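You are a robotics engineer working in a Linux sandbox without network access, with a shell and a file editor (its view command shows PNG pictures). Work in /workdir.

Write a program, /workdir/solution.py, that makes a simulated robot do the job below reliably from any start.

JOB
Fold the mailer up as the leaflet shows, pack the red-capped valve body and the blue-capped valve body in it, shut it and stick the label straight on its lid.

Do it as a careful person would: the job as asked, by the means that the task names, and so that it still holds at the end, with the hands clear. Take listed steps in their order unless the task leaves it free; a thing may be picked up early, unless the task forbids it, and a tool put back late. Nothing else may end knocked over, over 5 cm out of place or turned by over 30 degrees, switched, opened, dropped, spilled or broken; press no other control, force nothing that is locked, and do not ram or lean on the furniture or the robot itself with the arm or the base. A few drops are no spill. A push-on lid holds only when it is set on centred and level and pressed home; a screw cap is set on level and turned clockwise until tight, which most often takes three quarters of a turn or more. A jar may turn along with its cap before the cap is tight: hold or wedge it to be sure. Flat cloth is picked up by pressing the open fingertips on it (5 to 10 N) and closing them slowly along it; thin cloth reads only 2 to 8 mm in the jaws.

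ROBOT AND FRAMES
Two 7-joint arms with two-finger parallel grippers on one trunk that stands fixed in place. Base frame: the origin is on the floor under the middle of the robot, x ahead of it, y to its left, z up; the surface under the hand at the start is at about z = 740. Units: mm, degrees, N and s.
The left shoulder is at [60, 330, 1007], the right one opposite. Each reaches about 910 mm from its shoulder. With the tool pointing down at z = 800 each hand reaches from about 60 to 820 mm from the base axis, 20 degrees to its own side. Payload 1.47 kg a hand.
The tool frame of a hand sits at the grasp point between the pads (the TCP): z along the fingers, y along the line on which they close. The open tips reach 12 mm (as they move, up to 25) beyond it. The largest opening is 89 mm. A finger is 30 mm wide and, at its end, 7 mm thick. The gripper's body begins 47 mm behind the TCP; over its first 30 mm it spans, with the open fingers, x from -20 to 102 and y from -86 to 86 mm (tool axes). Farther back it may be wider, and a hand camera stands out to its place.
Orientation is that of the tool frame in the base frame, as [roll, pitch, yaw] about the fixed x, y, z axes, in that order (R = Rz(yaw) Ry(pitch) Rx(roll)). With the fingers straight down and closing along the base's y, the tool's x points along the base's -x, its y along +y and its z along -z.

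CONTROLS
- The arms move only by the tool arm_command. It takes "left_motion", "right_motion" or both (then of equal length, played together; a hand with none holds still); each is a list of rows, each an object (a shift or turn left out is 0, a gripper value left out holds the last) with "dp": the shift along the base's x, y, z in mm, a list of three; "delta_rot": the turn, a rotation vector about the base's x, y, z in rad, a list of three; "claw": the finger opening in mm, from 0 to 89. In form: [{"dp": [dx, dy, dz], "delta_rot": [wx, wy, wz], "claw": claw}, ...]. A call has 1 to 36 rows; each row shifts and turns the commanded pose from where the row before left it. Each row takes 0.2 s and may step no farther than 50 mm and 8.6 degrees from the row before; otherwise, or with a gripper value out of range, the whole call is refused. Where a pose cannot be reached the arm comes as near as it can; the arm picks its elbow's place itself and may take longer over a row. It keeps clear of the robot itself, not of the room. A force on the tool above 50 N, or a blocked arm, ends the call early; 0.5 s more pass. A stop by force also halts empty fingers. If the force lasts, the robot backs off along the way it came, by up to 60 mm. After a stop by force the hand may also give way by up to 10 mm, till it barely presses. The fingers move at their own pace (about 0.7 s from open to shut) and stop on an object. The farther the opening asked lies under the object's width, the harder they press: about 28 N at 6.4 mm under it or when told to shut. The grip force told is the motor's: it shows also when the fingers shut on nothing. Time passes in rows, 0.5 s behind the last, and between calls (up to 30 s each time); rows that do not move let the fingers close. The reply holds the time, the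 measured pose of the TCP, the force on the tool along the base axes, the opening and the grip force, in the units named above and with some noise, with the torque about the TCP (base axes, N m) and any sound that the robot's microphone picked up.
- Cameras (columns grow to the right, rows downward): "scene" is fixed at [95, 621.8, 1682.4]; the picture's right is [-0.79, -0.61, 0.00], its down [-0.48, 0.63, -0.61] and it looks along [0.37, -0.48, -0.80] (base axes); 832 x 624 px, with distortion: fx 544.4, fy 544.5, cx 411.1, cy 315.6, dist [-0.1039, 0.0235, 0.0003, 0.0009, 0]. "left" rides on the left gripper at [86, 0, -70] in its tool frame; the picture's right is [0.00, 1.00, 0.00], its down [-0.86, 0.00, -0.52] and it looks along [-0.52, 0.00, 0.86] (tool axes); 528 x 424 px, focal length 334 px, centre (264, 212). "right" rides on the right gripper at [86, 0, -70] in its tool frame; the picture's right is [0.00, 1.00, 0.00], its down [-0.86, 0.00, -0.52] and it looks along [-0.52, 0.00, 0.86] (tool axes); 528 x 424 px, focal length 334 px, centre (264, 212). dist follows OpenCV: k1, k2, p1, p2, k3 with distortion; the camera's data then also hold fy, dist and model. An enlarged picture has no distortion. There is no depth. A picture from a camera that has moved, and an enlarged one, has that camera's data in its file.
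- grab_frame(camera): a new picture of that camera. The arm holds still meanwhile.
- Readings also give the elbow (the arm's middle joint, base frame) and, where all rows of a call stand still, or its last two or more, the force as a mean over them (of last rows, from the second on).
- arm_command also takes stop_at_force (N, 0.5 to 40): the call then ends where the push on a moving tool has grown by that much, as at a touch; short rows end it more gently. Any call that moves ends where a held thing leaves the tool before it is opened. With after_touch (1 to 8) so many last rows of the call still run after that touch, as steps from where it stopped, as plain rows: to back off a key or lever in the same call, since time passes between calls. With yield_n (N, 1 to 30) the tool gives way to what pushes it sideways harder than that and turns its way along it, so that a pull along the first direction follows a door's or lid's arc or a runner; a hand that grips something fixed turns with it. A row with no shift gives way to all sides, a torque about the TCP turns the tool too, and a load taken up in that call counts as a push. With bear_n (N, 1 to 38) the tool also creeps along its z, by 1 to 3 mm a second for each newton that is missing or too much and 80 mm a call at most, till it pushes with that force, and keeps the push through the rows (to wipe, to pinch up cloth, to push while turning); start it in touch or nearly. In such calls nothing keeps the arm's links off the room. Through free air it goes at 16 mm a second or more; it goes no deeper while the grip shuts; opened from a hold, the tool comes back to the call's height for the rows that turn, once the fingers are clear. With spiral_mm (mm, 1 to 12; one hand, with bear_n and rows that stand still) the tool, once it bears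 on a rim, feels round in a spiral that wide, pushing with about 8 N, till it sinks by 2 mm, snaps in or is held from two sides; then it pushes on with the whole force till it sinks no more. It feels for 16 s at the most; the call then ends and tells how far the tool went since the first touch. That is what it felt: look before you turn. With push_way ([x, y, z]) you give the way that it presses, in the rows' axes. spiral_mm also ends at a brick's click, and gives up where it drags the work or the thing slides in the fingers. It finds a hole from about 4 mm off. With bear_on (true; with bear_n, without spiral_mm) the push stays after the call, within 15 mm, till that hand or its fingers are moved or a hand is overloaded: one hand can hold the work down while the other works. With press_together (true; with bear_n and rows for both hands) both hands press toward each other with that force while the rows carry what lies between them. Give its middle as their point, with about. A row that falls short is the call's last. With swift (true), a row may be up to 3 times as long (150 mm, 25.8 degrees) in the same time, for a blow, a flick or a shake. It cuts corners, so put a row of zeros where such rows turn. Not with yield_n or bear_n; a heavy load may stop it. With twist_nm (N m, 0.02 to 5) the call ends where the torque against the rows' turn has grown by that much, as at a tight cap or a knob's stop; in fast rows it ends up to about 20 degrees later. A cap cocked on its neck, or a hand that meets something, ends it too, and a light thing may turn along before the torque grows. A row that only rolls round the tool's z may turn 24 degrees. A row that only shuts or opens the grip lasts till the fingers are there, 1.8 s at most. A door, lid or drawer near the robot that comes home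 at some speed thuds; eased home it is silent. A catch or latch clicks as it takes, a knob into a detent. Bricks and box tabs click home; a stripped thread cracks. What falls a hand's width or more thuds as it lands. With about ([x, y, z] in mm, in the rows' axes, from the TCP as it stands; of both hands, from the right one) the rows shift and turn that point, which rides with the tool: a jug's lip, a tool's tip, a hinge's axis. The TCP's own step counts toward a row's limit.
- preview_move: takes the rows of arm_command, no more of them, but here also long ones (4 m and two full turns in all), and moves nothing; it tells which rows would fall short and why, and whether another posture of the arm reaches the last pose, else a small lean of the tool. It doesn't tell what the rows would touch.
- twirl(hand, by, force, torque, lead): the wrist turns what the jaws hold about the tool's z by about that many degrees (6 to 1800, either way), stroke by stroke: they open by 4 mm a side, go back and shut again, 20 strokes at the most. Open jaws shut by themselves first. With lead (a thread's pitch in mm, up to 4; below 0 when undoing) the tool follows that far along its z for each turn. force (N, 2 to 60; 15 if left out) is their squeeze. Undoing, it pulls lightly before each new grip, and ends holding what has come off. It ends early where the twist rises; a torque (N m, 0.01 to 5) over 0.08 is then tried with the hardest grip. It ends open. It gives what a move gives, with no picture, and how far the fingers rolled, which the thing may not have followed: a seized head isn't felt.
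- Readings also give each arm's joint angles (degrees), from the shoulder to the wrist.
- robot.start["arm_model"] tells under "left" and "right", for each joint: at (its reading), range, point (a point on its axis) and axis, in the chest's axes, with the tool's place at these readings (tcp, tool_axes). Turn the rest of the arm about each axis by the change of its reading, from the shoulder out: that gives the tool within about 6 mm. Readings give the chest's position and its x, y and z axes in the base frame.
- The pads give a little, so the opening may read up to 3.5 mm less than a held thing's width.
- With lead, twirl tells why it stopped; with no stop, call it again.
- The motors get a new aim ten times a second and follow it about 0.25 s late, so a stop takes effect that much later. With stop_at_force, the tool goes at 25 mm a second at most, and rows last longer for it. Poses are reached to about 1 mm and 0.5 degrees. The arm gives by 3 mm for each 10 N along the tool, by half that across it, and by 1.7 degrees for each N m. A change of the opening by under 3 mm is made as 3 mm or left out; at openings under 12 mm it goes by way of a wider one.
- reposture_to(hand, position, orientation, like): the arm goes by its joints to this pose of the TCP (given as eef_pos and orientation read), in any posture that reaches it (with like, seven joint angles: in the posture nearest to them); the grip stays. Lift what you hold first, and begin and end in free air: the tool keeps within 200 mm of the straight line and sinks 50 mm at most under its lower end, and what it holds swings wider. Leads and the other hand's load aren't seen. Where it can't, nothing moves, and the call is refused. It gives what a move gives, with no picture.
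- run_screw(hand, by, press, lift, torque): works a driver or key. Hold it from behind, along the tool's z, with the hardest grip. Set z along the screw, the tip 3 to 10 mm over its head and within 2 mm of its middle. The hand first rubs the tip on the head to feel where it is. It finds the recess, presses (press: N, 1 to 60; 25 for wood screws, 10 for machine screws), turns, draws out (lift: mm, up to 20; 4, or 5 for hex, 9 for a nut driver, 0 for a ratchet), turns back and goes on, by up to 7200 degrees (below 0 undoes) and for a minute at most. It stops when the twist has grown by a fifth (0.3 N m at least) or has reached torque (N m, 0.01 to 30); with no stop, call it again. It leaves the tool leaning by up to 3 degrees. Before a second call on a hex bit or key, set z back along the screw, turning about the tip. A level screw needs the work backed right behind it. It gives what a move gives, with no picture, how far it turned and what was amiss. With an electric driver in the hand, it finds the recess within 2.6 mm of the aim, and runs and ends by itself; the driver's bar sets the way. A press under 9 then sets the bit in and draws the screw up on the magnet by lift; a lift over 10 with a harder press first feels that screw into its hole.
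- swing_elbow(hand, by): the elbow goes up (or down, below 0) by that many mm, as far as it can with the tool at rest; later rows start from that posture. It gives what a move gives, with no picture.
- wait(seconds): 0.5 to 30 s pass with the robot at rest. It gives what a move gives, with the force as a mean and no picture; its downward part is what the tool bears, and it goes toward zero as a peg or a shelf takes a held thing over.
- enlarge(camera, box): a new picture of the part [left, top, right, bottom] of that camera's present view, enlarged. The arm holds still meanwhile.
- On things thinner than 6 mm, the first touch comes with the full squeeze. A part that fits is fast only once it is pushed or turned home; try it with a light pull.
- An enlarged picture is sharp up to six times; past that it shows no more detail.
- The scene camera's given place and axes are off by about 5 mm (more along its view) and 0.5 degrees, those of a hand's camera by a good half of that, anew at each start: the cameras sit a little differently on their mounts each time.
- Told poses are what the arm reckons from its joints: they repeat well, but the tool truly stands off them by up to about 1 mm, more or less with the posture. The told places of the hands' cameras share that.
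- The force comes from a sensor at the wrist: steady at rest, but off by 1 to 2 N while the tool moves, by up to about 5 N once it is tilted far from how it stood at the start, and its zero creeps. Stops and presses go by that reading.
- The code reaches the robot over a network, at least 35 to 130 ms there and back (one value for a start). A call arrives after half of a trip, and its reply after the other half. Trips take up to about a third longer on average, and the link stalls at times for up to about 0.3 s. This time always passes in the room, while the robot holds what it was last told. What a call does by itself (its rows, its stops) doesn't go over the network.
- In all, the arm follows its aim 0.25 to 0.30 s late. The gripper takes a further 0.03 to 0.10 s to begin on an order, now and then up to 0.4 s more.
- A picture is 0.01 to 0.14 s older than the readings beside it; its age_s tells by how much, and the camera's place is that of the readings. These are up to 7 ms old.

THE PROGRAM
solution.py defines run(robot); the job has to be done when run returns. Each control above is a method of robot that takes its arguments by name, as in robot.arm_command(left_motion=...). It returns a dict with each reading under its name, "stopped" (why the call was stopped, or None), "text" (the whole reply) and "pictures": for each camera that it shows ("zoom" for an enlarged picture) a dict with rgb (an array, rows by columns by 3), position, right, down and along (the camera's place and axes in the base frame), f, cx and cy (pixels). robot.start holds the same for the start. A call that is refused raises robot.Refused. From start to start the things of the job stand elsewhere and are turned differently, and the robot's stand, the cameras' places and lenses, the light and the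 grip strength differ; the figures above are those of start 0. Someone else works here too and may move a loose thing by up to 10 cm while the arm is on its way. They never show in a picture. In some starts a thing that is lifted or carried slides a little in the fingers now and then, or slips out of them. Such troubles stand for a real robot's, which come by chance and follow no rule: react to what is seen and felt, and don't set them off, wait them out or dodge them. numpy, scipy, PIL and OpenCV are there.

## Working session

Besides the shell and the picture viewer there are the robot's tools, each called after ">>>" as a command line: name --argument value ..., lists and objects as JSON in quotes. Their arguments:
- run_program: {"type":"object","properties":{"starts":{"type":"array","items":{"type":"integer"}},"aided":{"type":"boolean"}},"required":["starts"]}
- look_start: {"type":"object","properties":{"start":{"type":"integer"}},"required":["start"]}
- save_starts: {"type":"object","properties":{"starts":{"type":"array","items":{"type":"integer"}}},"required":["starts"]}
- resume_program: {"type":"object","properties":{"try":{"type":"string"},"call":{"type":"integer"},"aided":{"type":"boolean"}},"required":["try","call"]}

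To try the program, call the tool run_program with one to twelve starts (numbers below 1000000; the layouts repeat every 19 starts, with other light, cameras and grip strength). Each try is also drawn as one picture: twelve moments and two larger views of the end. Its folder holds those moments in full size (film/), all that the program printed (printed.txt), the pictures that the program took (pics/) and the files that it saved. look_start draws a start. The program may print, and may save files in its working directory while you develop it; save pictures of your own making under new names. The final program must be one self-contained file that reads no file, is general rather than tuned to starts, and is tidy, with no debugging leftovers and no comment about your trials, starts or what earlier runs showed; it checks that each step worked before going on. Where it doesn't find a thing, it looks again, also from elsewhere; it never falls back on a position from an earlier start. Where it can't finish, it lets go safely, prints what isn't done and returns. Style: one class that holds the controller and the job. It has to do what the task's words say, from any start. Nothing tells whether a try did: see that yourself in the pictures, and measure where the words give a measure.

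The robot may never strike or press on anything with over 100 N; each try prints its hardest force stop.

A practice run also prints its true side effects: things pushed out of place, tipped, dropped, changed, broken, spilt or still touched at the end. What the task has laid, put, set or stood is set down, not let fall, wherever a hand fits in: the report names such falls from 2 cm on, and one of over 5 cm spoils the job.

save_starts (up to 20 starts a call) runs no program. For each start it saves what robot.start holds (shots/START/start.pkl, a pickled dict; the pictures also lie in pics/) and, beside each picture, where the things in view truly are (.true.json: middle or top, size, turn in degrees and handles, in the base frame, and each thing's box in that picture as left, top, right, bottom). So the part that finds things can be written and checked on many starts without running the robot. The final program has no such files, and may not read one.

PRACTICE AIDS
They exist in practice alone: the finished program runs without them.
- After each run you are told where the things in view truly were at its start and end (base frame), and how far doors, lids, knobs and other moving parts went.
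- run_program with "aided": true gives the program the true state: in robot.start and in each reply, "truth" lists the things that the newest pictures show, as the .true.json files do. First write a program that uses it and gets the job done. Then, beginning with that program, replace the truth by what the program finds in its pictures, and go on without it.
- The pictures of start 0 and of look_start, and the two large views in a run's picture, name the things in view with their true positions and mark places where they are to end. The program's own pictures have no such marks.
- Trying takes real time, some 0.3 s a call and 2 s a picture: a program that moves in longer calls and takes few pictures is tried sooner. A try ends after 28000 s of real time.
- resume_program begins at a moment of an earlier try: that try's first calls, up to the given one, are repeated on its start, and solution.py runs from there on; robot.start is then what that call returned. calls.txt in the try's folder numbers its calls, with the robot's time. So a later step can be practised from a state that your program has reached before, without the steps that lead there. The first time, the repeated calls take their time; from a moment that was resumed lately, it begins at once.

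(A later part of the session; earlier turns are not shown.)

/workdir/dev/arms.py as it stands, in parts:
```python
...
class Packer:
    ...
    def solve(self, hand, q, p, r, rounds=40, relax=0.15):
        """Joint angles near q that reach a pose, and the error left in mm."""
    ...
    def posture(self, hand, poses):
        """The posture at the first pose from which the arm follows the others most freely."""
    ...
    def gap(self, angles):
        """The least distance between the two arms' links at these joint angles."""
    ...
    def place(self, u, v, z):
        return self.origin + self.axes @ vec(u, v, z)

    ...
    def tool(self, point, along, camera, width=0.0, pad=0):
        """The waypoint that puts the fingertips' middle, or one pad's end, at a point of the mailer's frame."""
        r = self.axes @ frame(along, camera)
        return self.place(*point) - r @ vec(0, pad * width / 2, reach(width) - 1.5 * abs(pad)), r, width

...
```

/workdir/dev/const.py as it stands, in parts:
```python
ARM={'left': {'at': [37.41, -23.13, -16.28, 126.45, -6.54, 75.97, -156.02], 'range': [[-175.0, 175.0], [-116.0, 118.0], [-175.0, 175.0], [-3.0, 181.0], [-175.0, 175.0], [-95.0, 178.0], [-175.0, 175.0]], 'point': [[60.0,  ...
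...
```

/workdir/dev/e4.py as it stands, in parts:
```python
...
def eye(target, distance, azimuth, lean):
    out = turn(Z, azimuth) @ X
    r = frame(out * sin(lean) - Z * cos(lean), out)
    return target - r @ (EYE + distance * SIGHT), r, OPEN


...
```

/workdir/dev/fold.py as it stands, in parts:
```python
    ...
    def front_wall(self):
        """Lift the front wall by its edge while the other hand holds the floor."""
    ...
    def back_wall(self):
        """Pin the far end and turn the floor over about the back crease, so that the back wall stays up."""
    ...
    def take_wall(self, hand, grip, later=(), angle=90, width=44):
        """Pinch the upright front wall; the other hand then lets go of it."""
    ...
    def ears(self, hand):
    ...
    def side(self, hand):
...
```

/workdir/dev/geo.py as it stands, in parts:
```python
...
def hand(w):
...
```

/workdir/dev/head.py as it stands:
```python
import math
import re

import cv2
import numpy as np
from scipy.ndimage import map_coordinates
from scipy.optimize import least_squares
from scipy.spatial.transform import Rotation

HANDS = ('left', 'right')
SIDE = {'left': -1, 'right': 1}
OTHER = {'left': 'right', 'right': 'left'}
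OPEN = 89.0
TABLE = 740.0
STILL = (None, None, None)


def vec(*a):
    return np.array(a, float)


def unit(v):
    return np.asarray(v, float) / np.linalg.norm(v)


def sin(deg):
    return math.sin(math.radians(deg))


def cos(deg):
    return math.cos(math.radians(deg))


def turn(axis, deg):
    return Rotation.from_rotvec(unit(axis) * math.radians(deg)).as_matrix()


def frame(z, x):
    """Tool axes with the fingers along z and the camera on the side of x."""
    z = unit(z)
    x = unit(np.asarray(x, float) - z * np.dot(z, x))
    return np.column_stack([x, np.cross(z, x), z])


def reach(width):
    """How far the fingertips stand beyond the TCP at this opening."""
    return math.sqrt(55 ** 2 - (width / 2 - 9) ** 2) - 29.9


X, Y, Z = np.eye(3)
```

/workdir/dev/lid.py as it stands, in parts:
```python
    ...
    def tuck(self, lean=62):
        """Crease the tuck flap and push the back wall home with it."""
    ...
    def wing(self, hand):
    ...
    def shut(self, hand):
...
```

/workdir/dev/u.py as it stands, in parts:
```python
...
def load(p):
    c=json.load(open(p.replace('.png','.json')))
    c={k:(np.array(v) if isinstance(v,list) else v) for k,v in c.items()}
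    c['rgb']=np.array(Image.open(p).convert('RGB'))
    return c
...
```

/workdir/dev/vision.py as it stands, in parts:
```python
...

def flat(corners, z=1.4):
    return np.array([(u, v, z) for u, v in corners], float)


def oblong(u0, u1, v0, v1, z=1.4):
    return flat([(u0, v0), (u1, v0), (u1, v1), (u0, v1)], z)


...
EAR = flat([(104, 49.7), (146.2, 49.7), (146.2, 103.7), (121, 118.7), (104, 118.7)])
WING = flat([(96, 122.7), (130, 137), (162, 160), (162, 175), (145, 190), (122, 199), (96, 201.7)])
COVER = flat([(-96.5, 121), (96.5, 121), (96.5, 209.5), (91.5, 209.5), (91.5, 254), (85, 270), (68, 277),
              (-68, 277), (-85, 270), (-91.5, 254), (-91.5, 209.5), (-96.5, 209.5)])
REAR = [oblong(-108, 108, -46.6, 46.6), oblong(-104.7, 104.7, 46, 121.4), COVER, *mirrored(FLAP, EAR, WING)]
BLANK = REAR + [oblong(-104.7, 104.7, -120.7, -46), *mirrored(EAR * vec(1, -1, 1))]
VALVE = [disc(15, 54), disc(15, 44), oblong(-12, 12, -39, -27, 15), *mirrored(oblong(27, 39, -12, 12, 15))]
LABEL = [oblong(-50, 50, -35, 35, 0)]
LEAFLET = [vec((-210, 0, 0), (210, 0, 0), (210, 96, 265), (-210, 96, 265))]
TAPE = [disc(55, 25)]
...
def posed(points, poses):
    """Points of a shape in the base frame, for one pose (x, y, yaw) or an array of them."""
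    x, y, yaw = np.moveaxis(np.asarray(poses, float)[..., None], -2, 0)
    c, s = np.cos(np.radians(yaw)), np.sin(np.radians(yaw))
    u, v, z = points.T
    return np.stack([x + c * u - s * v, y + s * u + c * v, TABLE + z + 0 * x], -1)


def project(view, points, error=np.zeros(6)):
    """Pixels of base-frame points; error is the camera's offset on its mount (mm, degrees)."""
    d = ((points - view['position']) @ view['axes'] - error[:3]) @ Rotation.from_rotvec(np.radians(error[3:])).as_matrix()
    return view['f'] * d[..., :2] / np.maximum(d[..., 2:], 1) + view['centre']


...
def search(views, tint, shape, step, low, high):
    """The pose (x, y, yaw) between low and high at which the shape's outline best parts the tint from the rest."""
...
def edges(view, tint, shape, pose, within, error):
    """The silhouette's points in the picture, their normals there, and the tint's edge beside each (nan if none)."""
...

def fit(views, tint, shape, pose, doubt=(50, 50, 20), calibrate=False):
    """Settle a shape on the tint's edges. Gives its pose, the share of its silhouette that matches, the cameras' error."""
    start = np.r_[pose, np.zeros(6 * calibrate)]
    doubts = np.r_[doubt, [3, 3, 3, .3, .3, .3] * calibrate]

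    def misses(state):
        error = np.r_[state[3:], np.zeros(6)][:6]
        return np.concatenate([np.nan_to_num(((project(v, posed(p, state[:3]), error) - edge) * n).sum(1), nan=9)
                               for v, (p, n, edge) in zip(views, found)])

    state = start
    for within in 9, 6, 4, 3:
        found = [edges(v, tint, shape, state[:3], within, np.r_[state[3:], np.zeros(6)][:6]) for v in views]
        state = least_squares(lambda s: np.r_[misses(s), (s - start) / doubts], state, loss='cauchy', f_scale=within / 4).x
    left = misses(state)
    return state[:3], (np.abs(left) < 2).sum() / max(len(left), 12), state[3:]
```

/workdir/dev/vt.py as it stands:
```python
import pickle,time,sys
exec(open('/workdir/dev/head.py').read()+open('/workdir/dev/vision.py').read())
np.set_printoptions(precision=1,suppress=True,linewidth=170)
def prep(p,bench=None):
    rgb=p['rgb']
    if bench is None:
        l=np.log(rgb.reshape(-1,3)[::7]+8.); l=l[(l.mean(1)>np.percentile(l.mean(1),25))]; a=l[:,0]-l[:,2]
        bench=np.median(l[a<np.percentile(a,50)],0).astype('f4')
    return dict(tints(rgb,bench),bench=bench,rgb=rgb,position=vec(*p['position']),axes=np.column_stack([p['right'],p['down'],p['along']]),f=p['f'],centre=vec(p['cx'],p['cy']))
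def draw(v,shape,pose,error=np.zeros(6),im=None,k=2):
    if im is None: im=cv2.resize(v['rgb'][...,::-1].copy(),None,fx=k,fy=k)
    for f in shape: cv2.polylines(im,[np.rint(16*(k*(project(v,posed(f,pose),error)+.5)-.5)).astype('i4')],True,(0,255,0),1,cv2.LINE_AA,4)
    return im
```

View /tmp/m.png

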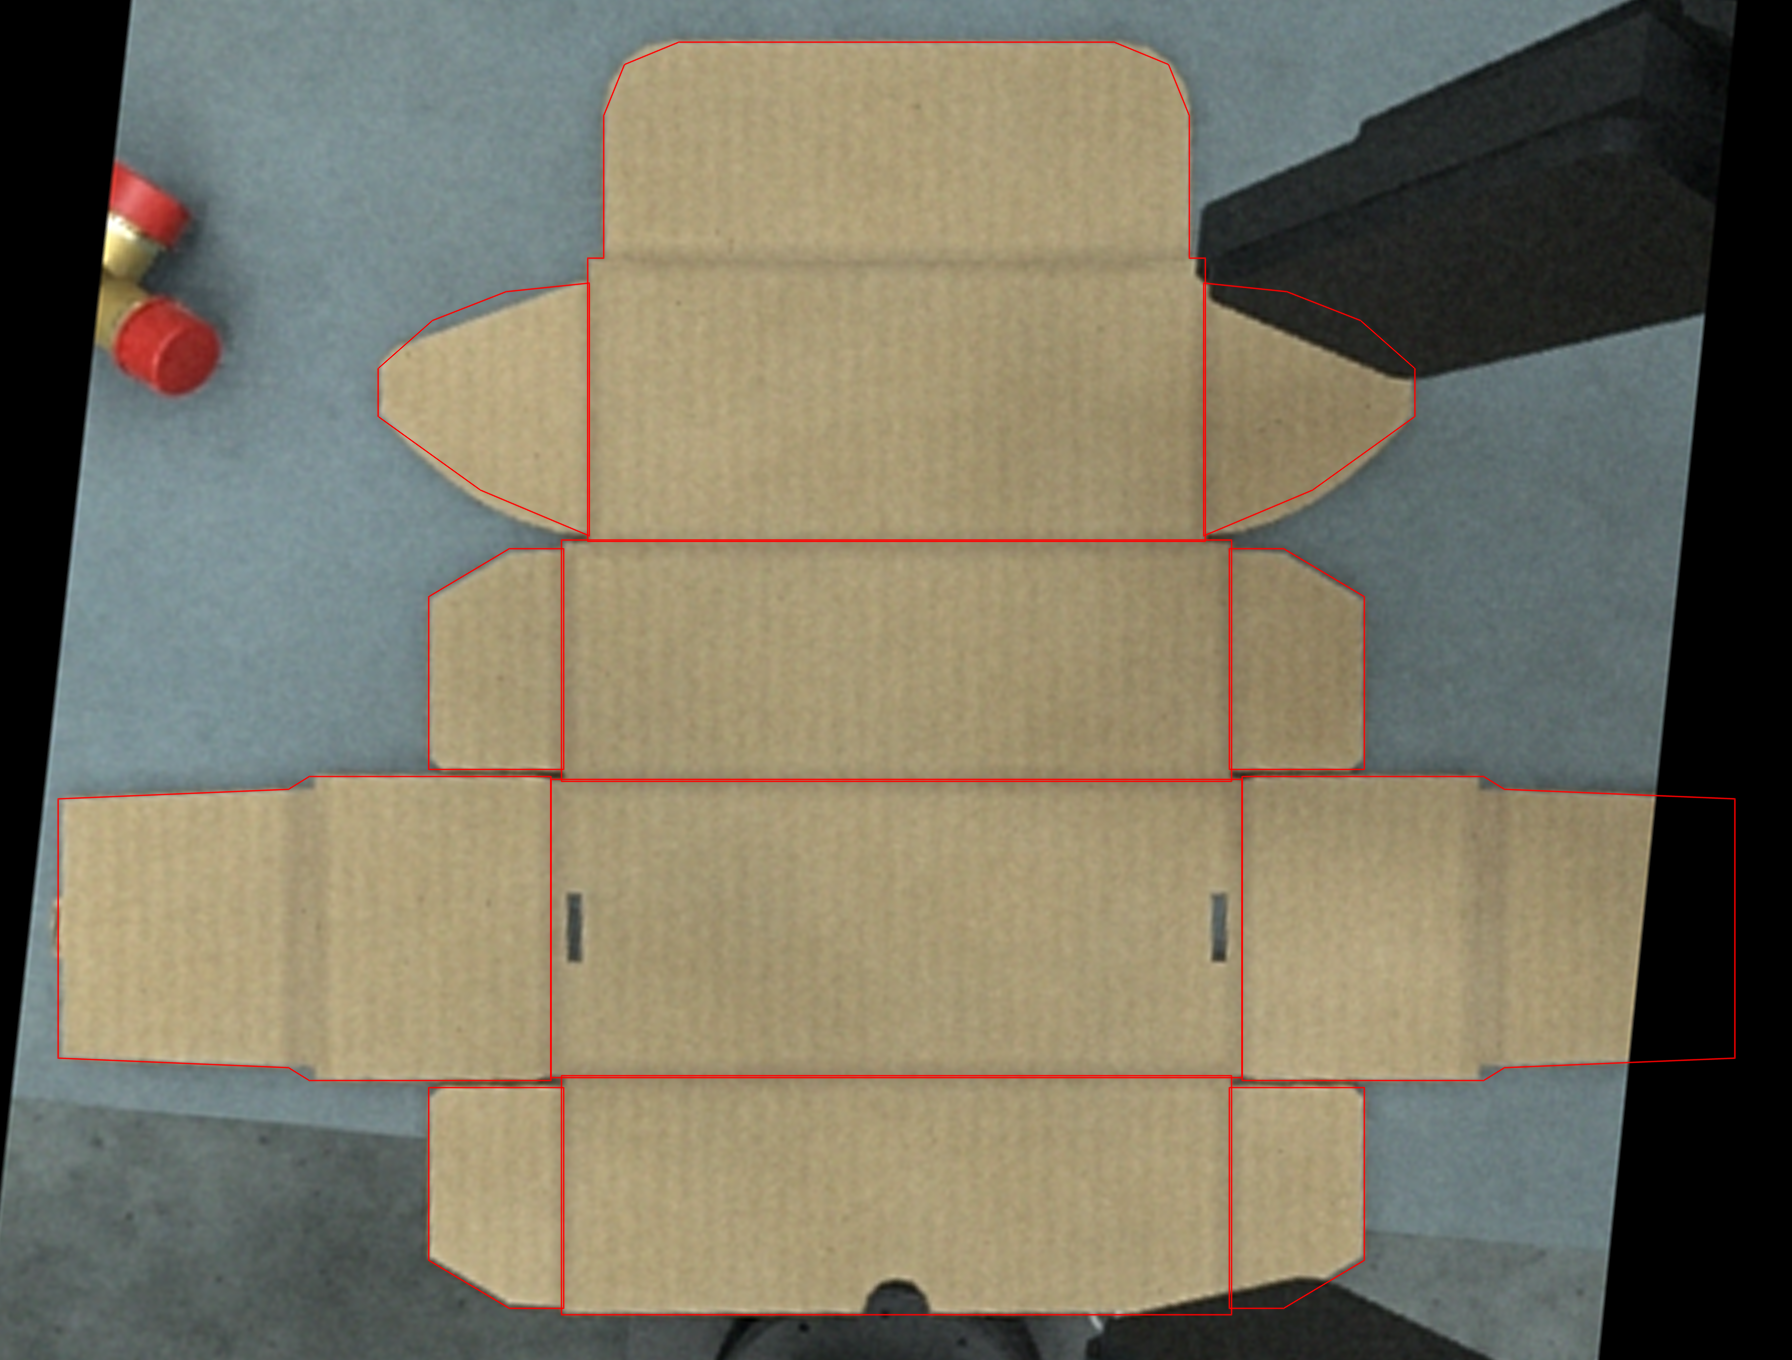

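```bash
cd /workdir; python3 - <<'E'
s=open('dev/vision.py').read()
s=s.replace("(96, 122.7), (130, 137), (162, 160), (162, 175), (145, 190), (122, 199), (96, 201.7)","(96, 122.5), (112, 126), (129, 134), (146, 146), (162, 161), (162, 173), (153, 182), (96, 202)")
s=s.replace("(91.5, 254), (85, 270), (68, 277),\n              (-68, 277), (-85, 270), (-91.5, 254)","(91.5, 258), (85, 272), (71, 277),\n              (-71, 277), (-85, 272), (-91.5, 258)")
s=s.replace("def flat(corners, z=1.4)","def flat(corners, z=2.5)").replace("v1, z=1.4","v1, z=2.5")
i=s.index('def fit(')
s=s[:i]+'''def fit(views, tint, shape, pose, doubt=(50, 50, 20), calibrate=False):
    """Settle a shape on the tint's edges. Gives its pose, the share of its silhouette that matches, the camera's error."""
    state = start = np.r_[pose, np.zeros(7)]
    doubts = np.r_[doubt, .5, np.maximum(1e-3, calibrate * vec(3, 3, 5, .3, .3, 0))]

    def misses(s):
        return s[3] + np.concatenate([((project(v, posed(p, s[:3]), s[4:]) - edge) * n).sum(1)
                                      for v, (p, n, edge) in zip(views, found)])

    for within in 9, 9, 6, 4, 3, 3:
        found = [edges(v, tint, shape, state[:3], within, state[4:]) for v in views]
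        for _ in range(2):
            miss = misses(state)
            slopes = np.nan_to_num([(misses(state + d) - miss) * 100 for d in np.eye(10) / 100])
            weights = np.nan_to_num(.2 / (1 + (3 * miss / within) ** 2))
            state = state - np.linalg.solve(slopes * weights @ slopes.T + np.diag(doubts ** -2.),
                                            slopes * weights @ np.nan_to_num(miss) + (state - start) / doubts ** 2)
    return state[:3], (np.abs(misses(state)) < 2).sum() / max(len(miss), 12), state[4:]
'''
open('dev/vision.py','w').write(s)
E
sed -i '/^from scipy.optimize/d' dev/head.py
cat > /tmp/t.py <<'E'
from vt import *
def fix(v,e):
    return dict(v,position=v['position']+v['axes']@e[:3],axes=v['axes']@Rotation.from_rotvec(np.radians(e[3:])).as_matrix())
for n in range(4):
    P,T=pickle.load(open(f'/workdir/runs/061_start{n}/views.pkl','rb'))
    V=[prep(p) for p in P[:2]]; V+=[prep(p,V[p['hand']=='right']['bench']) for p in P[2:]]
    tr=lambda k:vec(*T[k]['centre'][:2],T[k]['yaw'])
    t=time.time(); p=search(V[:2],'card',BLANK,20,(250,-300,-180),(750,300,180)); print(n,tr('mailer'),p)
    for h,vs,o in(('L',V[2:5],[0,5]),('R',V[6:9],[1,9])):
      for sub in (vs,[vs[0],vs[2]]):
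        t=time.time(); r=fit(sub,'card',BLANK,p,calibrate=True); print('  cal',r[0],round(r[1],2),r[2][:3],np.round(r[2][3:]*10),end=' | ')
        for v in vs+[V[k] for k in o]: q=fit([fix(v,r[2])],'card',BLANK,p); print(q[0]-r[0],end='')
        print()
      for k in o: V[k]=fix(V[k],r[2])
    for name,tint,shape,step,vs,z in(('red-capped valve body','red',VALVE,6,[0,5],0),('blue-capped valve body','blue',VALVE,6,[0,5],0),('label','paper',[f+75*Z for f in LABEL],8,[1,9],0),('leaflet','paper',LEAFLET,16,[0,5],0),('tape','blue',TAPE,12,[1,9],0)):
        t=time.time()
        lo,hi=((200,0,-180),(800,650,180)) if shape is VALVE else ((250,-650,-180),(800,-100,0)) if name=='label' else ((500,200,-125),(1000,600,-55)) if name=='leaflet' else ((500,-750,0),(1150,-200,1))
        q=search([V[k] for k in vs],tint,shape,step,lo,hi)
        if q is None: print(name,'none'); continue
        r=fit([V[k] for k in vs],tint,shape,q)
        w=tr(name) if name in T else None
        if shape is VALVE: w[:2]+=11.5*turn(Z,w[2])[:2,1]
        print('  ',name[:6],w,q,r[0],round(r[1],2),round(time.time()-t,1))
E
dev/g /tmp/t.py
```

```text
0 [433. -18. -91.] [435.  -10.  -91.6]
  cal [433.4 -16.7 -91.7] 0.88 [-0.9 -0.6  6.9] [-5. -1. -0.] | [ 0.1  0.2 -0. ][-0.2 -0.2 -0. ][ 0.2 -0.2  0. ][-1.1  1.   0.2][-2.2  3.4  0. ]
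  cal [433.5 -16.7 -91.7] 0.91 [-0.8  1.   7.7] [-3. -1. -0.] | [ 0.  0. -0.][-0.6 -0.3 -0. ][0. 0. 0.][-1.2  2.2  0.2][-2.1  3.2  0. ]
  cal [433.9 -19.2 -91.1] 0.86 [-1.2  0.9 -0.7] [-4.  1.  0.] | [-0.  -0.  -0.1][-0.  -0.1  0.1][ 0.  0. -0.][-2.3 -1.5 -0.1][-3.6 -2.   0. ]
  cal [434.  -19.1 -91.1] 0.89 [-1.3  1.9  0.3] [-3.  1.  0.] | [-0.  0. -0.][-0.2 -0.1  0.1][-0. -0.  0.][-2.2 -2.5 -0.1][-3.4 -2.1  0. ]
   red-ca [491.  229.2 120. ] [489.5 232.5 120.8] [490.6 230.  120.6] 0.95 0.3
   blue-c [384.6 424.5 178. ] [ 386.   424.5 -183.3] [ 385.4  424.3 -182.4] 1.0 0.3
   label [ 450. -371.  -93.] [ 450.  -372.   -94.1] [ 450.3 -372.1  -93.1] 1.0 0.0
   leafle None [668.  388.  -93.9] [667.5 391.9 -94.3] 0.75 0.0
   tape None [ 794. -513.    0.] [ 805.8 -513.1    1.9] 0.46 0.0
1 [512.  -7. -84.] [510.    0.  -85.4]
  cal [512.5  -6.  -84.3] 0.89 [ 1.  -1.5 10.5] [-5. -1. -0.] | [-0.1  0.   0. ][ 0.1 -0.1 -0.1][0.  0.1 0. ][-0.6  2.9 -0.1][-0.7  2.8  0. ]
  cal [512.5  -6.  -84.3] 0.93 [ 1.3 -1.  11.1] [-4. -1. -0.] | [-0.  0. -0.][ 0.1 -0.3 -0.1][ 0. -0.  0.][-0.5  3.5 -0.1][-0.4  2.7  0. ]
  cal [512.3  -7.4 -84.3] 0.9 [ 1.  -3.   3.6] [-2.  0.  0.] | [ 0.   0.1 -0. ][-0.  -0.2 -0. ][-0.  0.  0.][-1.6 -1.9  0.1][-1.7 -2.6  0.1]
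  cal [512.3  -7.3 -84.3] 0.93 [ 1.2 -2.5  4.3] [-2. -0.  0.] | [ 0.   0.1 -0. ][ 0.  -0.4  0. ][ 0.  -0.1  0. ][-1.6 -2.4  0.1][-1.6 -2.8  0.1]
   red-ca [682.8 260.2  63. ] [680.  264.   61.3] [681.2 262.6  62.7] 0.97 0.3
   blue-c [666.  340.5 175. ] [663.5 342.  177. ] [665.7 341.6 175.1] 0.91 0.3
   label [ 636. -392.  -66.] [ 634.  -390.   -66.6] [ 634.9 -390.9  -65.6] 1.0 0.0
   leafle None [768.  432.  -62.8] [870.2 418.5 -97.6] 0.79 0.0
   tape None [ 986. -561.    0.] [ 987.  -560.4   -0.6] 1.0 0.0
2 [ 375. -112. -126.] [ 375.  -105.  -127.3]
  cal [ 376.5 -112.3 -125.9] 0.86 [-0.3  1.6  1.9] [-4. -1. -0.] | [ 0.   0.1 -0. ][-0.1 -0.1  0. ][ 0. -0.  0.][0.  2.1 0. ][0.6 3.3 0.2]
  cal [ 376.6 -112.4 -125.9] 0.9 [-1.4  2.5  2.5] [-3.  0. -0.] | [0. 0. 0.][-0.4 -0.   0. ][-0. -0. -0.][0.4 3.  0. ][0.4 2.8 0.1]
  cal [ 375.7 -112.  -126.1] 0.87 [-0.3 -2.1 10.9] [-0. -5.  0.] | [ 0.1  0.1 -0. ][ 0.1 -0.1  0. ][-0.1 -0.   0. ][ 1.4 -0.7  0. ][ 1.  -0.1  0. ]
  cal [ 375.7 -112.  -126.1] 0.89 [-1.2 -1.8 11.4] [ 0. -3.  0.] | [-0.  0.  0.][ 0.1 -0.2  0. ][ 0. -0. -0.][ 1.1 -1.1  0. ][ 1.5 -0.6  0. ]
   red-ca [ 326.6  239.6 -172. ] [ 329.   240.  -170.1] [ 327.7  239.4 -172.3] 0.98 0.3
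   blue-c [ 438.2  247.2 -104. ] [ 438.5  247.5 -104. ] [ 438.5  247.1 -103.7] 0.98 0.3
   label [ 440. -474.  -66.] [ 440.  -472.   -66.6] [ 439.4 -472.7  -66.2] 1.0 0.0
   leafle [689. 307. -84.] [596.  292.  -84.1] [595.2 293.7 -83.8] 0.54 0.1
   tape None [ 746.  -561.     9.4] [ 755.  -562.2   13.2] 0.5 0.0
3 [ 357.   75. -110.] [ 360.    80.  -110.2]
  cal [ 357.3   75.  -109.9] 0.88 [-0.1  0.1  2.7] [-2. -1. -0.] | [-0.1 -0.1  0. ][ 0.1 -0.  -0. ][-0.   0.1  0. ][2.3 0.7 0.2][2.1 1.  0.1]
  cal [ 357.2   75.  -109.8] 0.93 [-0.4  0.2  3. ] [-1. -0. -0.] | [-0. -0.  0.][ 0.2  0.1 -0. ][ 0.  0. -0.][2.5 1.1 0.2][2.2 0.9 0.1]
  cal [ 358.4   74.5 -110.1] 0.86 [-0.7  2.7  3.7] [-2. -2.  0.] | [-0.   0.1 -0. ][ 0.1 -0.   0. ][-0.1 -0.  -0. ][ 0.7 -2.4 -0.3][ 0.  -3.4 -0.1]
  cal [ 358.4   74.5 -110.1] 0.89 [-0.9  2.7  4.2] [-1. -2.  0.] | [-0. -0.  0.][ 0.2 -0.1  0. ][ 0.  0. -0.][ 0.6 -2.9 -0.2][ 0.2 -3.8 -0.1]
   red-ca [305.5 312.7 -41. ] [306.5 313.5 -41.2] [306.  313.  -40.5] 0.99 0.3
   blue-c [412.5 531.7 -66. ] [411.5 529.5 -64.3] [411.7 531.4 -65.3] 0.97 0.3
   label [ 441. -243. -108.] [ 442.  -244.  -107.8] [ 441.3 -243.5 -108. ] 1.0 0.0
   leafle [695. 448. -94.] [600.  456.  -93.9] [599.4 458.6 -93.4] 0.69 0.1
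   tape None [ 734.  -462.    18.8] [ 757.2 -466.8   17.8] 0.48 0.0
```

```bash
cd /workdir; cat > dev/rec.py <<'E'
"""records the waypoints of each phase in the mailer's frame"""
import pickle,sys
src=''.join(open('/workdir/dev/'+f).read() for f in('head.py','arms.py','fold.py','lid.py','label.py','const.py'))
def MODEL(r): return ARM
exec(src)
np.set_printoptions(precision=0,suppress=True,linewidth=190)
S=pickle.load(open('/workdir/shots/0/start.pkl','rb'))
class Rb: start=S
class Rec(Packer):
    def __init__(s):
        super().__init__(Rb); s.origin=vec(0,0,TABLE); s.axes=np.eye(3); s.now=dict(S,left_width=3,right_width=3); s.W=[]; s.TR=[]; s.w={'left':0,'right':0}
        s.aim={h:(vec(0,0,2000),np.eye(3)) for h in HANDS}; s.depth=dict.fromkeys(HANDS,44.)
    def log(s,*a):pass
    feel=truth=shot=wait=log
    def withdraw(s,*h):pass
    def pose(s,h): return s.aim[h]
    def force(s,h): return vec(0,-9,0)
    def move(s,paths,*a,**k):
        s.heard='click'
        for h,p in paths.items():
            for w in (p if isinstance(p,list) else [p]):
                s.aim[h]=tuple(a if b is None else b for a,b in zip(s.aim[h],w))
                if w[2] is not None: s.w[h]=w[2]
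                s.W.append((h,*s.aim[h],s.w[h]))
        return True
    def travel(s,h,poses,height=320):
        poses=list(poses); s.TR.append((h,poses)); s.move({h:poses[0]})
def lab(b,psi=60,tilt=12):
    along=vec(-sin(psi)*cos(tilt),cos(psi)*cos(tilt),-sin(tilt)); r=frame(along,np.cross(along,Z))
    g=lambda back,z=0:(b.place(14+28,1-28,94+z)-(reach(0)+back)*r[:,2],r,12)
    b.travel('right',[g(0,45),g(0),g(48)]); b.move({'right':[g(0),g(48)]})
    b.travel('left',[b.tool((-4,6,176),-Z,-X),b.tool((-4,6,96),-Z,-X)])
PH={'front':lambda b:b.front_wall(),'back':lambda b:b.back_wall(),
 'earR':lambda b:(b.take_wall('left',b.wall_grip),b.ears('right')),
 'sideL':lambda b:(b.take_wall('right',b.wall_grip),b.ears('left'),b.side('left')),
 'sideR':lambda b:(b.take_wall('left',b.wall_grip),b.side('right')),
 'tuck':lambda b:(b.take_wall('right',b.corner_grip),b.tuck()),
 'wingL':lambda b:(b.take_wall('right',b.corner_grip),b.wing('left')),
 'wingR':lambda b:(b.take_wall('left',b.corner_grip),b.wing('right')),
 'shut':lambda b:b.shut('right'),'label':lab}
def record(n):
    b=Rec(); PH[n](b); return b
def reachmap(n,xs,ys,yaws):
    b=record(n); out=np.zeros((len(yaws),len(xs),len(ys),2))
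    for i,a in enumerate(yaws):
      for j,x in enumerate(xs):
        for k,y in enumerate(ys):
            R=turn(Z,a); sc=[]; path={}; gap=999
            for h,poses in b.TR:
                s_,p=b.posture(h,[(R@w[0]+vec(x,y,0),R@w[1]) for w in poses]); sc.append(s_); path[h]=p
                if len(path)==2:
                    o=path[OTHER[h]]; gap=min(gap,min(b.gap({h:q,OTHER[h]:o[1]}) for q in p[1:]))
            out[i,j,k]=min(sc),gap
    return out
if __name__=='__main__':
    for n in sys.argv[1:]:
        np.save(f'/tmp/reach_{n}.npy',reachmap(n,range(360,601,40),range(-160,161,80),range(-120,-59,15)))
E
export OMP_NUM_THREADS=1; (python3 dev/rec.py front back earR tuck shut > /tmp/a.log 2>&1 &) ; (python3 dev/rec.py sideL sideR wingL wingR label > /tmp/b.log 2>&1 &); sleep 5; cat > /tmp/t.py <<'E'
from rec import *
import geo
from scipy.spatial import ConvexHull
for n in PH:
    b=record(n); P=[]
    for h,p,r,w in b.W:
        if p[2]<1500: P.append(np.vstack(list(geo.hand(w).values()))[::5]@r.T+p-vec(0,0,TABLE))
    P=np.vstack(P)
    print(n)
    for z in (58,80,130,190,270):
        Q=P[P[:,2]<z][:,:2]
        if len(Q)>3:
            hull=cv2.approxPolyDP(cv2.convexHull(Q.astype('f4')),14,True)[:,0]
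            print('   z<',z,' '.join('(%d,%d)'%tuple(q) for q in hull))
E
dev/g /tmp/t.py; cat /tmp/a.log /tmp/b.log
```

```text
Traceback (most recent call last):
  File "/workdir/dev/rec.py", line 57, in <module>
    np.save(f'/tmp/reach_{n}.npy',reachmap(n,range(360,601,40),range(-160,161,80),range(-120,-59,15)))
                                  ~~~~~~~~^^^^^^^^^^^^^^^^^^^^^^^^^^^^^^^^^^^^^^^^^^^^^^^^^^^^^^^^^^^
  File "/workdir/dev/rec.py", line 44, in reachmap
    b=record(n); out=np.zeros((len(yaws),len(xs),len(ys),2))
  File "/workdir/dev/rec.py", line 42, in record
    b=Rec(); PH[n](b); return b
  File "/workdir/dev/rec.py", line 11, in __init__
    super().__init__(Rb); s.origin=vec(0,0,TABLE); s.axes=np.eye(3); s.now=dict(S,left_width=3,right_width=3); s.W=[]; s.TR=[]; s.w={'left':0,'right':0}
    ~~~~~~~~~~~~~~~~^^^^
  File "<string>", line 62, in __init__
  File "<string>", line 78, in relaxed
  File "/workdir/dev/rec.py", line 16, in pose
    def pose(s,h): return s.aim[h]
                          ^^^^^
AttributeError: 'Rec' object has no attribute 'aim'
Traceback (most recent call last):
  File "/workdir/dev/rec.py", line 57, in <module>
    np.save(f'/tmp/reach_{n}.npy',reachmap(n,range(360,601,40),range(-160,161,80),range(-120,-59,15)))
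                                  ~~~~~~~~^^^^^^^^^^^^^^^^^^^^^^^^^^^^^^^^^^^^^^^^^^^^^^^^^^^^^^^^^^^
  File "/workdir/dev/rec.py", line 44, in reachmap
    b=record(n); out=np.zeros((len(yaws),len(xs),len(ys),2))
  File "/workdir/dev/rec.py", line 42, in record
    b=Rec(); PH[n](b); return b
  File "/workdir/dev/rec.py", line 11, in __init__
    super().__init__(Rb); s.origin=vec(0,0,TABLE); s.axes=np.eye(3); s.now=dict(S,left_width=3,right_width=3); s.W=[]; s.TR=[]; s.w={'left':0,'right':0}
    ~~~~~~~~~~~~~~~~^^^^
  File "<string>", line 62, in __init__
  File "<string>", line 78, in relaxed
  File "/workdir/dev/rec.py", line 16, in pose
    def pose(s,h): return s.aim[h]
                          ^^^^^
AttributeError: 'Rec' object has no attribute 'aim'Traceback (most recent call last):
  File "/tmp/t.py", line 5, in <module>
    b=record(n); P=[]
  File "/workdir/dev/rec.py", line 42, in record
    b=Rec(); PH[n](b); return b
  File "/workdir/dev/rec.py", line 11, in __init__
    super().__init__(Rb); s.origin=vec(0,0,TABLE); s.axes=np.eye(3); s.now=dict(S,left_width=3,right_width=3); s.W=[]; s.TR=[]; s.w={'left':0,'right':0}
    ~~~~~~~~~~~~~~~~^^^^
  File "<string>", line 62, in __init__
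  File "<string>", line 78, in relaxed
  File "/workdir/dev/rec.py", line 16, in pose
    def pose(s,h): return s.aim[h]
                          ^^^^^
AttributeError: 'Rec' object has no attribute 'aim'
```

```bash
cd /workdir; sed -i 's/        super().__init__(Rb); s.origin/        s.model=ARM; s.origin/' dev/rec.py
export OMP_NUM_THREADS=1; (python3 dev/rec.py front back earR tuck shut > /tmp/a.log 2>&1 &) ; (python3 dev/rec.py sideL sideR wingL wingR label > /tmp/b.log 2>&1 &); sleep 5; dev/g /tmp/t.py; cat /tmp/a.log /tmp/b.log
```

```text
front
   z< 58 (22,24) (-93,23) (-57,-235) (0,-235)
   z< 80 (-4,-258) (64,-201) (40,25) (-36,132) (-109,20) (-87,-214) (-59,-258)
   z< 130 (5,-284) (78,-205) (78,-114) (51,27) (-36,132) (-118,15) (-69,-278)
   z< 190 (-36,132) (-118,15) (-65,-320) (-20,-351) (78,-205) (78,-102) (51,27)
   z< 270 (-36,132) (-114,25) (-118,-74) (-69,-353) (-30,-374) (5,-351) (78,-205) (67,25)
back
   z< 58 (134,286) (48,259) (-78,-12) (-77,-104) (-47,-97) (140,244)
   z< 80 (157,292) (48,259) (-88,-15) (-93,-120) (-47,-97) (165,240)
   z< 130 (129,368) (91,366) (-121,215) (-173,-71) (-147,-120) (-92,-143) (198,235) (189,301)
   z< 190 (264,286) (109,368) (-173,265) (-175,-126) (-131,-153) (-17,-92) (270,244)
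   z< 270 (309,304) (239,368) (109,368) (-216,311) (-225,-120) (-127,-153) (-17,-92) (319,233)
earR
   z< 58 (284,74) (231,103) (146,84) (-75,-12) (-82,-68) (231,-91) (284,-62)
   z< 80 (299,74) (191,117) (-92,-7) (-94,-85) (230,-107) (299,-62)
   z< 130 (321,94) (191,117) (-105,22) (-171,-24) (-171,-68) (-101,-114) (314,-91) (333,-42)
   z< 190 (394,54) (324,103) (191,117) (-175,4) (-181,-89) (-94,-114) (324,-91) (388,-52)
   z< 270 (428,59) (401,89) (191,117) (-210,4) (-232,-49) (-210,-97) (-136,-114) (234,-108) (412,-75)
sideL
   z< 58 (245,-68) (245,-24) (-192,101) (-284,74) (-284,-62) (-231,-91)
   z< 80 (255,-48) (230,4) (-200,120) (-299,74) (-299,-62) (-227,-105) (230,-97)
   z< 130 (413,-54) (397,-24) (-200,120) (-314,103) (-333,54) (-321,-82) (-237,-105) (99,-117) (280,-97)
   z< 190 (413,-54) (398,-8) (-200,120) (-324,103) (-379,78) (-394,49) (-381,-62) (-237,-105) (99,-117) (401,-84)
   z< 270 (413,-54) (398,-8) (-200,120) (-425,69) (-418,-69) (-237,-105) (134,-117) (401,-84)
sideR
   z< 58 (133,9) (56,17) (-245,-24) (-245,-68) (-57,-81) (127,-16)
   z< 80 (213,-18) (148,19) (-230,4) (-255,-64) (-230,-97)
   z< 130 (312,10) (269,39) (105,39) (-280,4) (-413,-38) (-397,-68) (-280,-97) (-90,-114) (269,-63) (312,-34)
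   z< 190 (354,-19) (340,39) (88,79) (-401,-8) (-413,-38) (-398,-84) (-90,-114) (340,-63)
   z< 270 (431,10) (240,80) (88,79) (-401,-8) (-412,-64) (-398,-84) (-136,-114) (108,-103) (391,-63) (431,-34)
tuck
   z< 58 (182,-59) (182,-37) (46,-24) (59,-81)
   z< 80 (204,-59) (202,-33) (36,-18) (53,-81)
   z< 130 (204,-59) (159,4) (-122,66) (-181,22) (98,-114)
   z< 190 (251,-50) (-109,233) (-249,155) (-305,-81) (-268,-108) (148,-114)
   z< 270 (282,-66) (274,-18) (-109,233) (-162,254) (-250,236) (-313,-34) (-315,-138) (-273,-196) (240,-97)
wingL
   z< 58 (182,-59) (182,-37) (46,-24) (59,-81)
   z< 80 (204,-59) (202,-33) (-230,249) (-248,209) (39,-75)
   z< 130 (204,-59) (202,-33) (-169,278) (-381,298) (-408,25) (-353,-33) (98,-114)
   z< 190 (251,-50) (-169,278) (-384,338) (-466,341) (-494,281) (-485,-19) (98,-114) (194,-97)
   z< 270 (282,-66) (274,-18) (-169,278) (-384,338) (-459,343) (-477,325) (-495,-19) (98,-114) (240,-97)
wingR
   z< 58 (-46,-68) (-59,-12) (-182,-33) (-182,-55)
   z< 80 (230,249) (-204,-33) (-202,-59) (-36,-75) (248,209)
   z< 130 (383,293) (265,297) (161,274) (-204,-33) (-202,-59) (-96,-117) (353,-33) (408,9)
   z< 190 (466,341) (384,338) (169,279) (-246,-33) (-248,-59) (-194,-97) (-96,-117) (484,-20) (494,281)
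   z< 270 (459,343) (384,338) (169,279) (-267,-15) (-282,-66) (-240,-97) (-96,-117) (494,-20) (494,281)
shut
   z< 80 (-15,-10) (-2,-85) (15,-17)
   z< 130 (-2,-137) (21,-118) (15,2) (-15,3) (-30,-118)
   z< 190 (35,-173) (55,-129) (50,-37) (15,63) (-8,69) (-104,-35) (-110,-106) (-36,-173)
   z< 270 (7,103) (-110,41) (-110,-106) (-1,-231) (33,-203) (55,-129) (55,58)
label
   z< 58 (117,-62) (106,-72)
   z< 80 (180,-139) (209,-81) (56,-26)
   z< 130 (339,-197) (235,-11) (190,14) (44,-16) (33,-34) (107,-128) (170,-164) (315,-206)
   z< 190 (348,-220) (366,-171) (235,-11) (190,14) (-19,12) (104,-126) (326,-234)
   z< 270 (366,-171) (235,-11) (190,14) (-34,57) (-102,19) (-102,-2) (170,-164) (328,-235)
```

```bash
cd /workdir; sleep 420; ls /tmp/reach_*; cat /tmp/a.log /tmp/b.log; pgrep -f rec.py
```

```text
/tmp/reach_back.npy
/tmp/reach_earR.npy
/tmp/reach_front.npy
/tmp/reach_label.npy
/tmp/reach_shut.npy
/tmp/reach_sideL.npy
/tmp/reach_sideR.npy
/tmp/reach_tuck.npy
/tmp/reach_wingL.npy
/tmp/reach_wingR.npy
```

```bash
cd /workdir; cat > /tmp/rm.py <<'E'
import numpy as np,sys
for n in sys.argv[1:]:
    a=np.load(f'/tmp/reach_{n}.npy'); print(n,'(blocks: yaw -120..-60; cols y -160..160) mingap',a[...,1].min().round())
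    for j,x in enumerate(range(360,601,40)):
        print(x,' | '.join(' '.join('%2s'%('.' if v<-9 else 'g' if g<150 else int(v)) for v,g in a[i,j]) for i in range(5)))
E
python3 /tmp/rm.py front back earR sideL sideR tuck wingL wingR shut label
```

```text
front (blocks: yaw -120..-60; cols y -160..160) mingap 34.0
360 21 21  0  .  . |  g  g 15  .  . |  g  g  g  g  . |  g  g  g  g  g |  g  g  g  g  g
400 21 21  9  .  . |  g  g 19  .  . |  g  g  g  g  . |  g  g  g  g  g |  g  g  g  g  g
440  g 20 11  2  . |  g  g 21  1  . |  g  g  g  g  . |  g  g  g  g  g |  g  g  g  g  g
480  g 21 15  8  3 |  g  g  g  7  1 |  g  g  g  g  g |  g  g  g  g  . |  g  g  g  g  .
520  g 21 21 14  . |  g  g  g 14  . |  g  g  g  g  . |  g  g  g  g  . |  g  g  g  g  .
560  g 21 21  3  . |  g  g  g -6  . |  g  g  g  .  . |  g  g  g  .  . |  g  g  g  .  .
600  . 21  8  .  . |  .  g  g  .  . |  g  g  g  .  . |  g  g  g  .  . |  g  g  g  .  .
back (blocks: yaw -120..-60; cols y -160..160) mingap 207.0
360  .  .  . 13 16 |  . 12 16 14 13 | 23 15  6  2  3 | 22 -6 -4  .  . | 21 16  1  .  .
400  .  .  .  .  . |  .  .  4 16 20 | 15 22 13  9 11 | 22 16  6 -4  . | 14  2  .  .  .
440  .  .  .  .  . |  .  .  .  .  . |  .  9 18 11 -7 | 10  3  .  .  . |  .  .  .  .  .
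480  .  .  .  .  . |  .  .  .  .  . |  .  .  .  .  . |  .  .  .  .  . |  .  .  .  .  .
520  .  .  .  .  . |  .  .  .  .  . |  .  .  .  .  . |  .  .  .  .  . |  .  .  .  .  .
560  .  .  .  .  . |  .  .  .  .  . |  .  .  .  .  . |  .  .  .  .  . |  .  .  .  .  .
600  .  .  .  .  . |  .  .  .  .  . |  .  .  .  .  . |  .  .  .  .  . |  .  .  .  .  .
earR (blocks: yaw -120..-60; cols y -160..160) mingap 304.0
360  .  .  .  . 13 |  8  3  .  0 10 | 14 17 16 13 11 | 15 17  8  3  1 | 16 14  3  .  .
400  0  .  .  . 12 | 15  9  4  8 18 | 17 19 21 21 19 | 18 21 15 10 10 | 19 19  9  2  0
440  4  .  .  3 -4 | 18 16 12 15 22 | 20 22 24 23 23 | 22 23 22 18 18 | 22 22 15  9  7
480 10  4  5 10  7 | 21 22 20 23 23 | 23 23 24 23 23 | 23 23 23 23 24 | 22 23 22 16 14
520 17 12 14 18 18 | 23 24 23 23 23 | 23 23 24 23 23 | 23 23 23 24 24 | 10 13 12  7 -6
560 23 21 22 23 23 | 24 24 23 23 23 | 23 23 24 23 23 | 21 23 23 23 17 |  .  .  .  .  .
600 23 23 23 23 23 | 23 23 23 23 23 | 23 23 24 23 23 |  4 10 12  8  0 |  .  .  .  .  .
sideL (blocks: yaw -120..-60; cols y -160..160) mingap 229.0
360  .  .  3 14 16 |  1  3  8 13  9 | 11 13  8  6  4 |  2  0  .  .  . |  .  .  .  .  .
400  0  2  9 19 19 | 10 10 15 21 17 | 19 21 15 13 11 |  8  8  4  2  3 | -6  .  .  .  .
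440  7  9 15 23 22 | 18 18 22 22 22 | 21 22 22 21 19 | 15 15 12  9 10 | -5 -4  .  .  0
480 14 17 22 23  . | 22 22 22 22 23 | 21 22 22 22 22 | 21 21 20 17 17 |  3  2  5  4  7
520 -7  6 -8  .  . | 22 22 22 22 23 | 21 22 22 22 22 | 21 21 21 22 22 | 10  8 12 12 14
560  .  .  .  .  . | 17 22 22 22 18 | 22 22 22 22 22 | 21 21 22 22 22 | 18 15 18 20 21
600  .  .  .  .  . | -1  8 12 11  . | 22 22 22 22 22 | 21 21 22 22 22 | 21 21 21 21 22
sideR (blocks: yaw -120..-60; cols y -160..160) mingap 229.0
360  .  .  .  .  . |  .  .  1  5  2 |  4  6  8 13 11 | 10 14  8  3  1 | 17 14  3  .  .
400  .  .  .  . -6 |  3  2  7 10  8 | 11 13 15 21 19 | 17 21 15 10 10 | 22 19  9  2  0
440  0  2 -5 -4 -2 | 10  9 13 17 15 | 19 21 22 22 21 | 23 23 22 18 18 | 22 22 15  9  7
480  7  9  6  2  3 | 17 17 20 21 21 | 22 22 22 22 22 | 23 23 22 22 22 |  . 23 22 16 15
520 14 15 12  8 10 | 22 22 22 21 21 | 22 22 22 22 22 | 23 23 22 22 22 |  .  . -8 15 16
560 22 21 18 15 18 | 22 22 22 21 21 | 22 22 22 22 22 | 18 23 22 22 22 |  .  .  .  .  .
600 22 21 21 21 21 | 22 22 22 21 21 | 22 22 22 22 22 |  . 16 22 22 22 |  .  .  .  .  .
tuck (blocks: yaw -120..-60; cols y -160..160) mingap 186.0
360  .  . -2  5 21 |  0 -3  1 15 21 | -2  9 12 13 14 |  .  . -3  4  3 |  0  4 -7  .  .
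400  .  .  . -7  1 |  7  7  9 20 21 |  3 14 20 20 21 |  .  .  1 12 11 |  . -4 -5  .  2
440  .  .  .  .  . |  .  5 17 19 16 |  7 18 20 20 20 |  .  .  5 19 18 |  .  .  .  .  9
480  .  .  .  .  . |  .  .  .  .  . | 12 20 20 20 20 |  . -3  9 20 20 |  .  .  . -2 16
520  .  .  .  .  . |  .  .  .  .  . |  . 12 16 14 -1 |  .  0 12 20 20 |  .  .  .  0 16
560  .  .  .  .  . |  .  .  .  .  . |  .  .  .  .  . |  .  3 15 20 20 |  .  .  .  2 17
600  .  .  .  .  . |  .  .  .  .  . |  .  .  .  .  . |  .  2 17 16 -1 | 20  .  .  3 17
wingL (blocks: yaw -120..-60; cols y -160..160) mingap 266.0
360  .  .  .  .  . |  . -7 -8  .  . | 11 11 12 14 11 |  5  7  8  9 10 |  .  0  4  3  7
400  .  .  .  .  . |  .  .  .  .  . | 10 13 13  9 -6 |  7  9 10 11 13 |  .  1  4  7  8
440  .  .  .  .  . |  .  .  .  .  . | -2  1  0  .  . | 10 11 13 14 14 |  0  2  6  8 10
480  .  .  .  .  . |  .  .  .  .  . |  .  .  .  .  . | 13 14 15 13  4 |  2  5  7 10 12
520  .  .  .  .  . |  .  .  .  .  . |  .  .  .  .  . |  7  9  8  1  . |  5  7  9 12 15
560  .  .  .  .  . |  .  .  .  .  . |  .  .  .  .  . | -6 -4 -7  .  . |  7  9 12 14 11
600  .  .  .  .  . |  .  .  .  .  . |  .  .  .  .  . |  .  .  .  .  . | 10 12 14 10  0
wingR (blocks: yaw -120..-60; cols y -160..160) mingap 147.0
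360  7  3  4  0  . | 10  9  8  7  5 | 11 13 12 11 11 |  .  . -7 -6  . |  .  .  .  .  .
400  8  7  4  1  . | 12 11 10  9  7 | -6  9 13 13 10 |  .  .  .  .  . |  .  .  .  .  .
440 10  8  6  2  0 | 14 14 12 11 10 |  .  .  1  2 -1 |  .  .  .  .  . |  .  .  .  .  .
480 12 10  7  5  2 |  4 13 15 14 13 |  .  .  .  .  . |  .  .  .  .  . |  .  .  .  .  .
520 14 12  9  7  5 |  .  2  8  9  7 |  .  .  .  .  . |  .  .  .  .  . |  .  .  .  .  .
560 11 14 12  9  7 |  .  . -7 -3 -6 |  .  .  .  .  . |  .  .  .  .  . |  .  .  .  .  .
600  0 10 14 12 10 |  .  .  .  .  . |  .  .  .  .  . |  .  .  .  .  . |  .  .  .  .  .
shut (blocks: yaw -120..-60; cols y -160..160) mingap 999.0
360 18 22 22 22 22 | 10 23 23 22 22 |  3 17 23 23 23 |  . 11 23 23 23 |  .  6 22 23 23
400 23 22 22 22 22 | 16 23 23 22 22 |  9 23 23 23 23 |  4 17 23 23 23 |  3 11 23 23 23
440 23 23 22 22 22 | 23 23 23 23 22 | 17 23 23 23 23 | 11 23 23 23 23 | 10 17 23 23 23
480 23 23 22 22 22 | 23 23 23 23 23 | 23 23 23 23 23 | 18 23 23 23 23 | 18 22 23 23 12
520 23 23 22 22  8 | 23 23 23 23  . | 23 23 23 23  . | 22 23 23 23  . | 14 23 23 23  .
560 23 23 23 22  . | 23 23 23 23  . | 23 23 23 23  . | 23 23 23 11  . | 18 24 23  6  .
600 23 23 23  .  . | 23 23 23  .  . | 23 23 23  .  . | 23 23 23  .  . | 24 24 23  .  .
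label (blocks: yaw -120..-60; cols y -160..160) mingap 260.0
360  .  .  1 16 20 |  .  .  .  5 19 |  0  .  .  4  . |  8 10 10 13 20 | -5 -2  2 11 19
400  .  .  3 17 20 |  .  .  .  4 13 |  7  4  3  9  1 | 12 15 17 20 20 | -1  1  6 14 19
440  .  .  5 19 21 |  0 -2  1 -2  7 | 14 10 10 16  7 | 15 19 19 20 20 |  1  4  9 17 20
480  .  . 10 20 21 |  7  4  7  .  1 | 20 17 17 20 13 | 18 19 20 20 20 |  4  8 13 19 20
520  2  .  4 16 21 | 13 12 11 -1 -6 | 20 20 20 20 17 | 19 19 20 20 20 |  6 11 16 19 20
560 -8  0  0 11 20 | -5 19 15  3 -2 | -1 20 20 20 20 |  2 20 20 20 20 | -2 13 19 19 20
600  .  2  .  6 16 |  . 20 19  7  1 |  . 20 20 20 20 |  . 20 20 20 20 |  . 15 19 20 20
```

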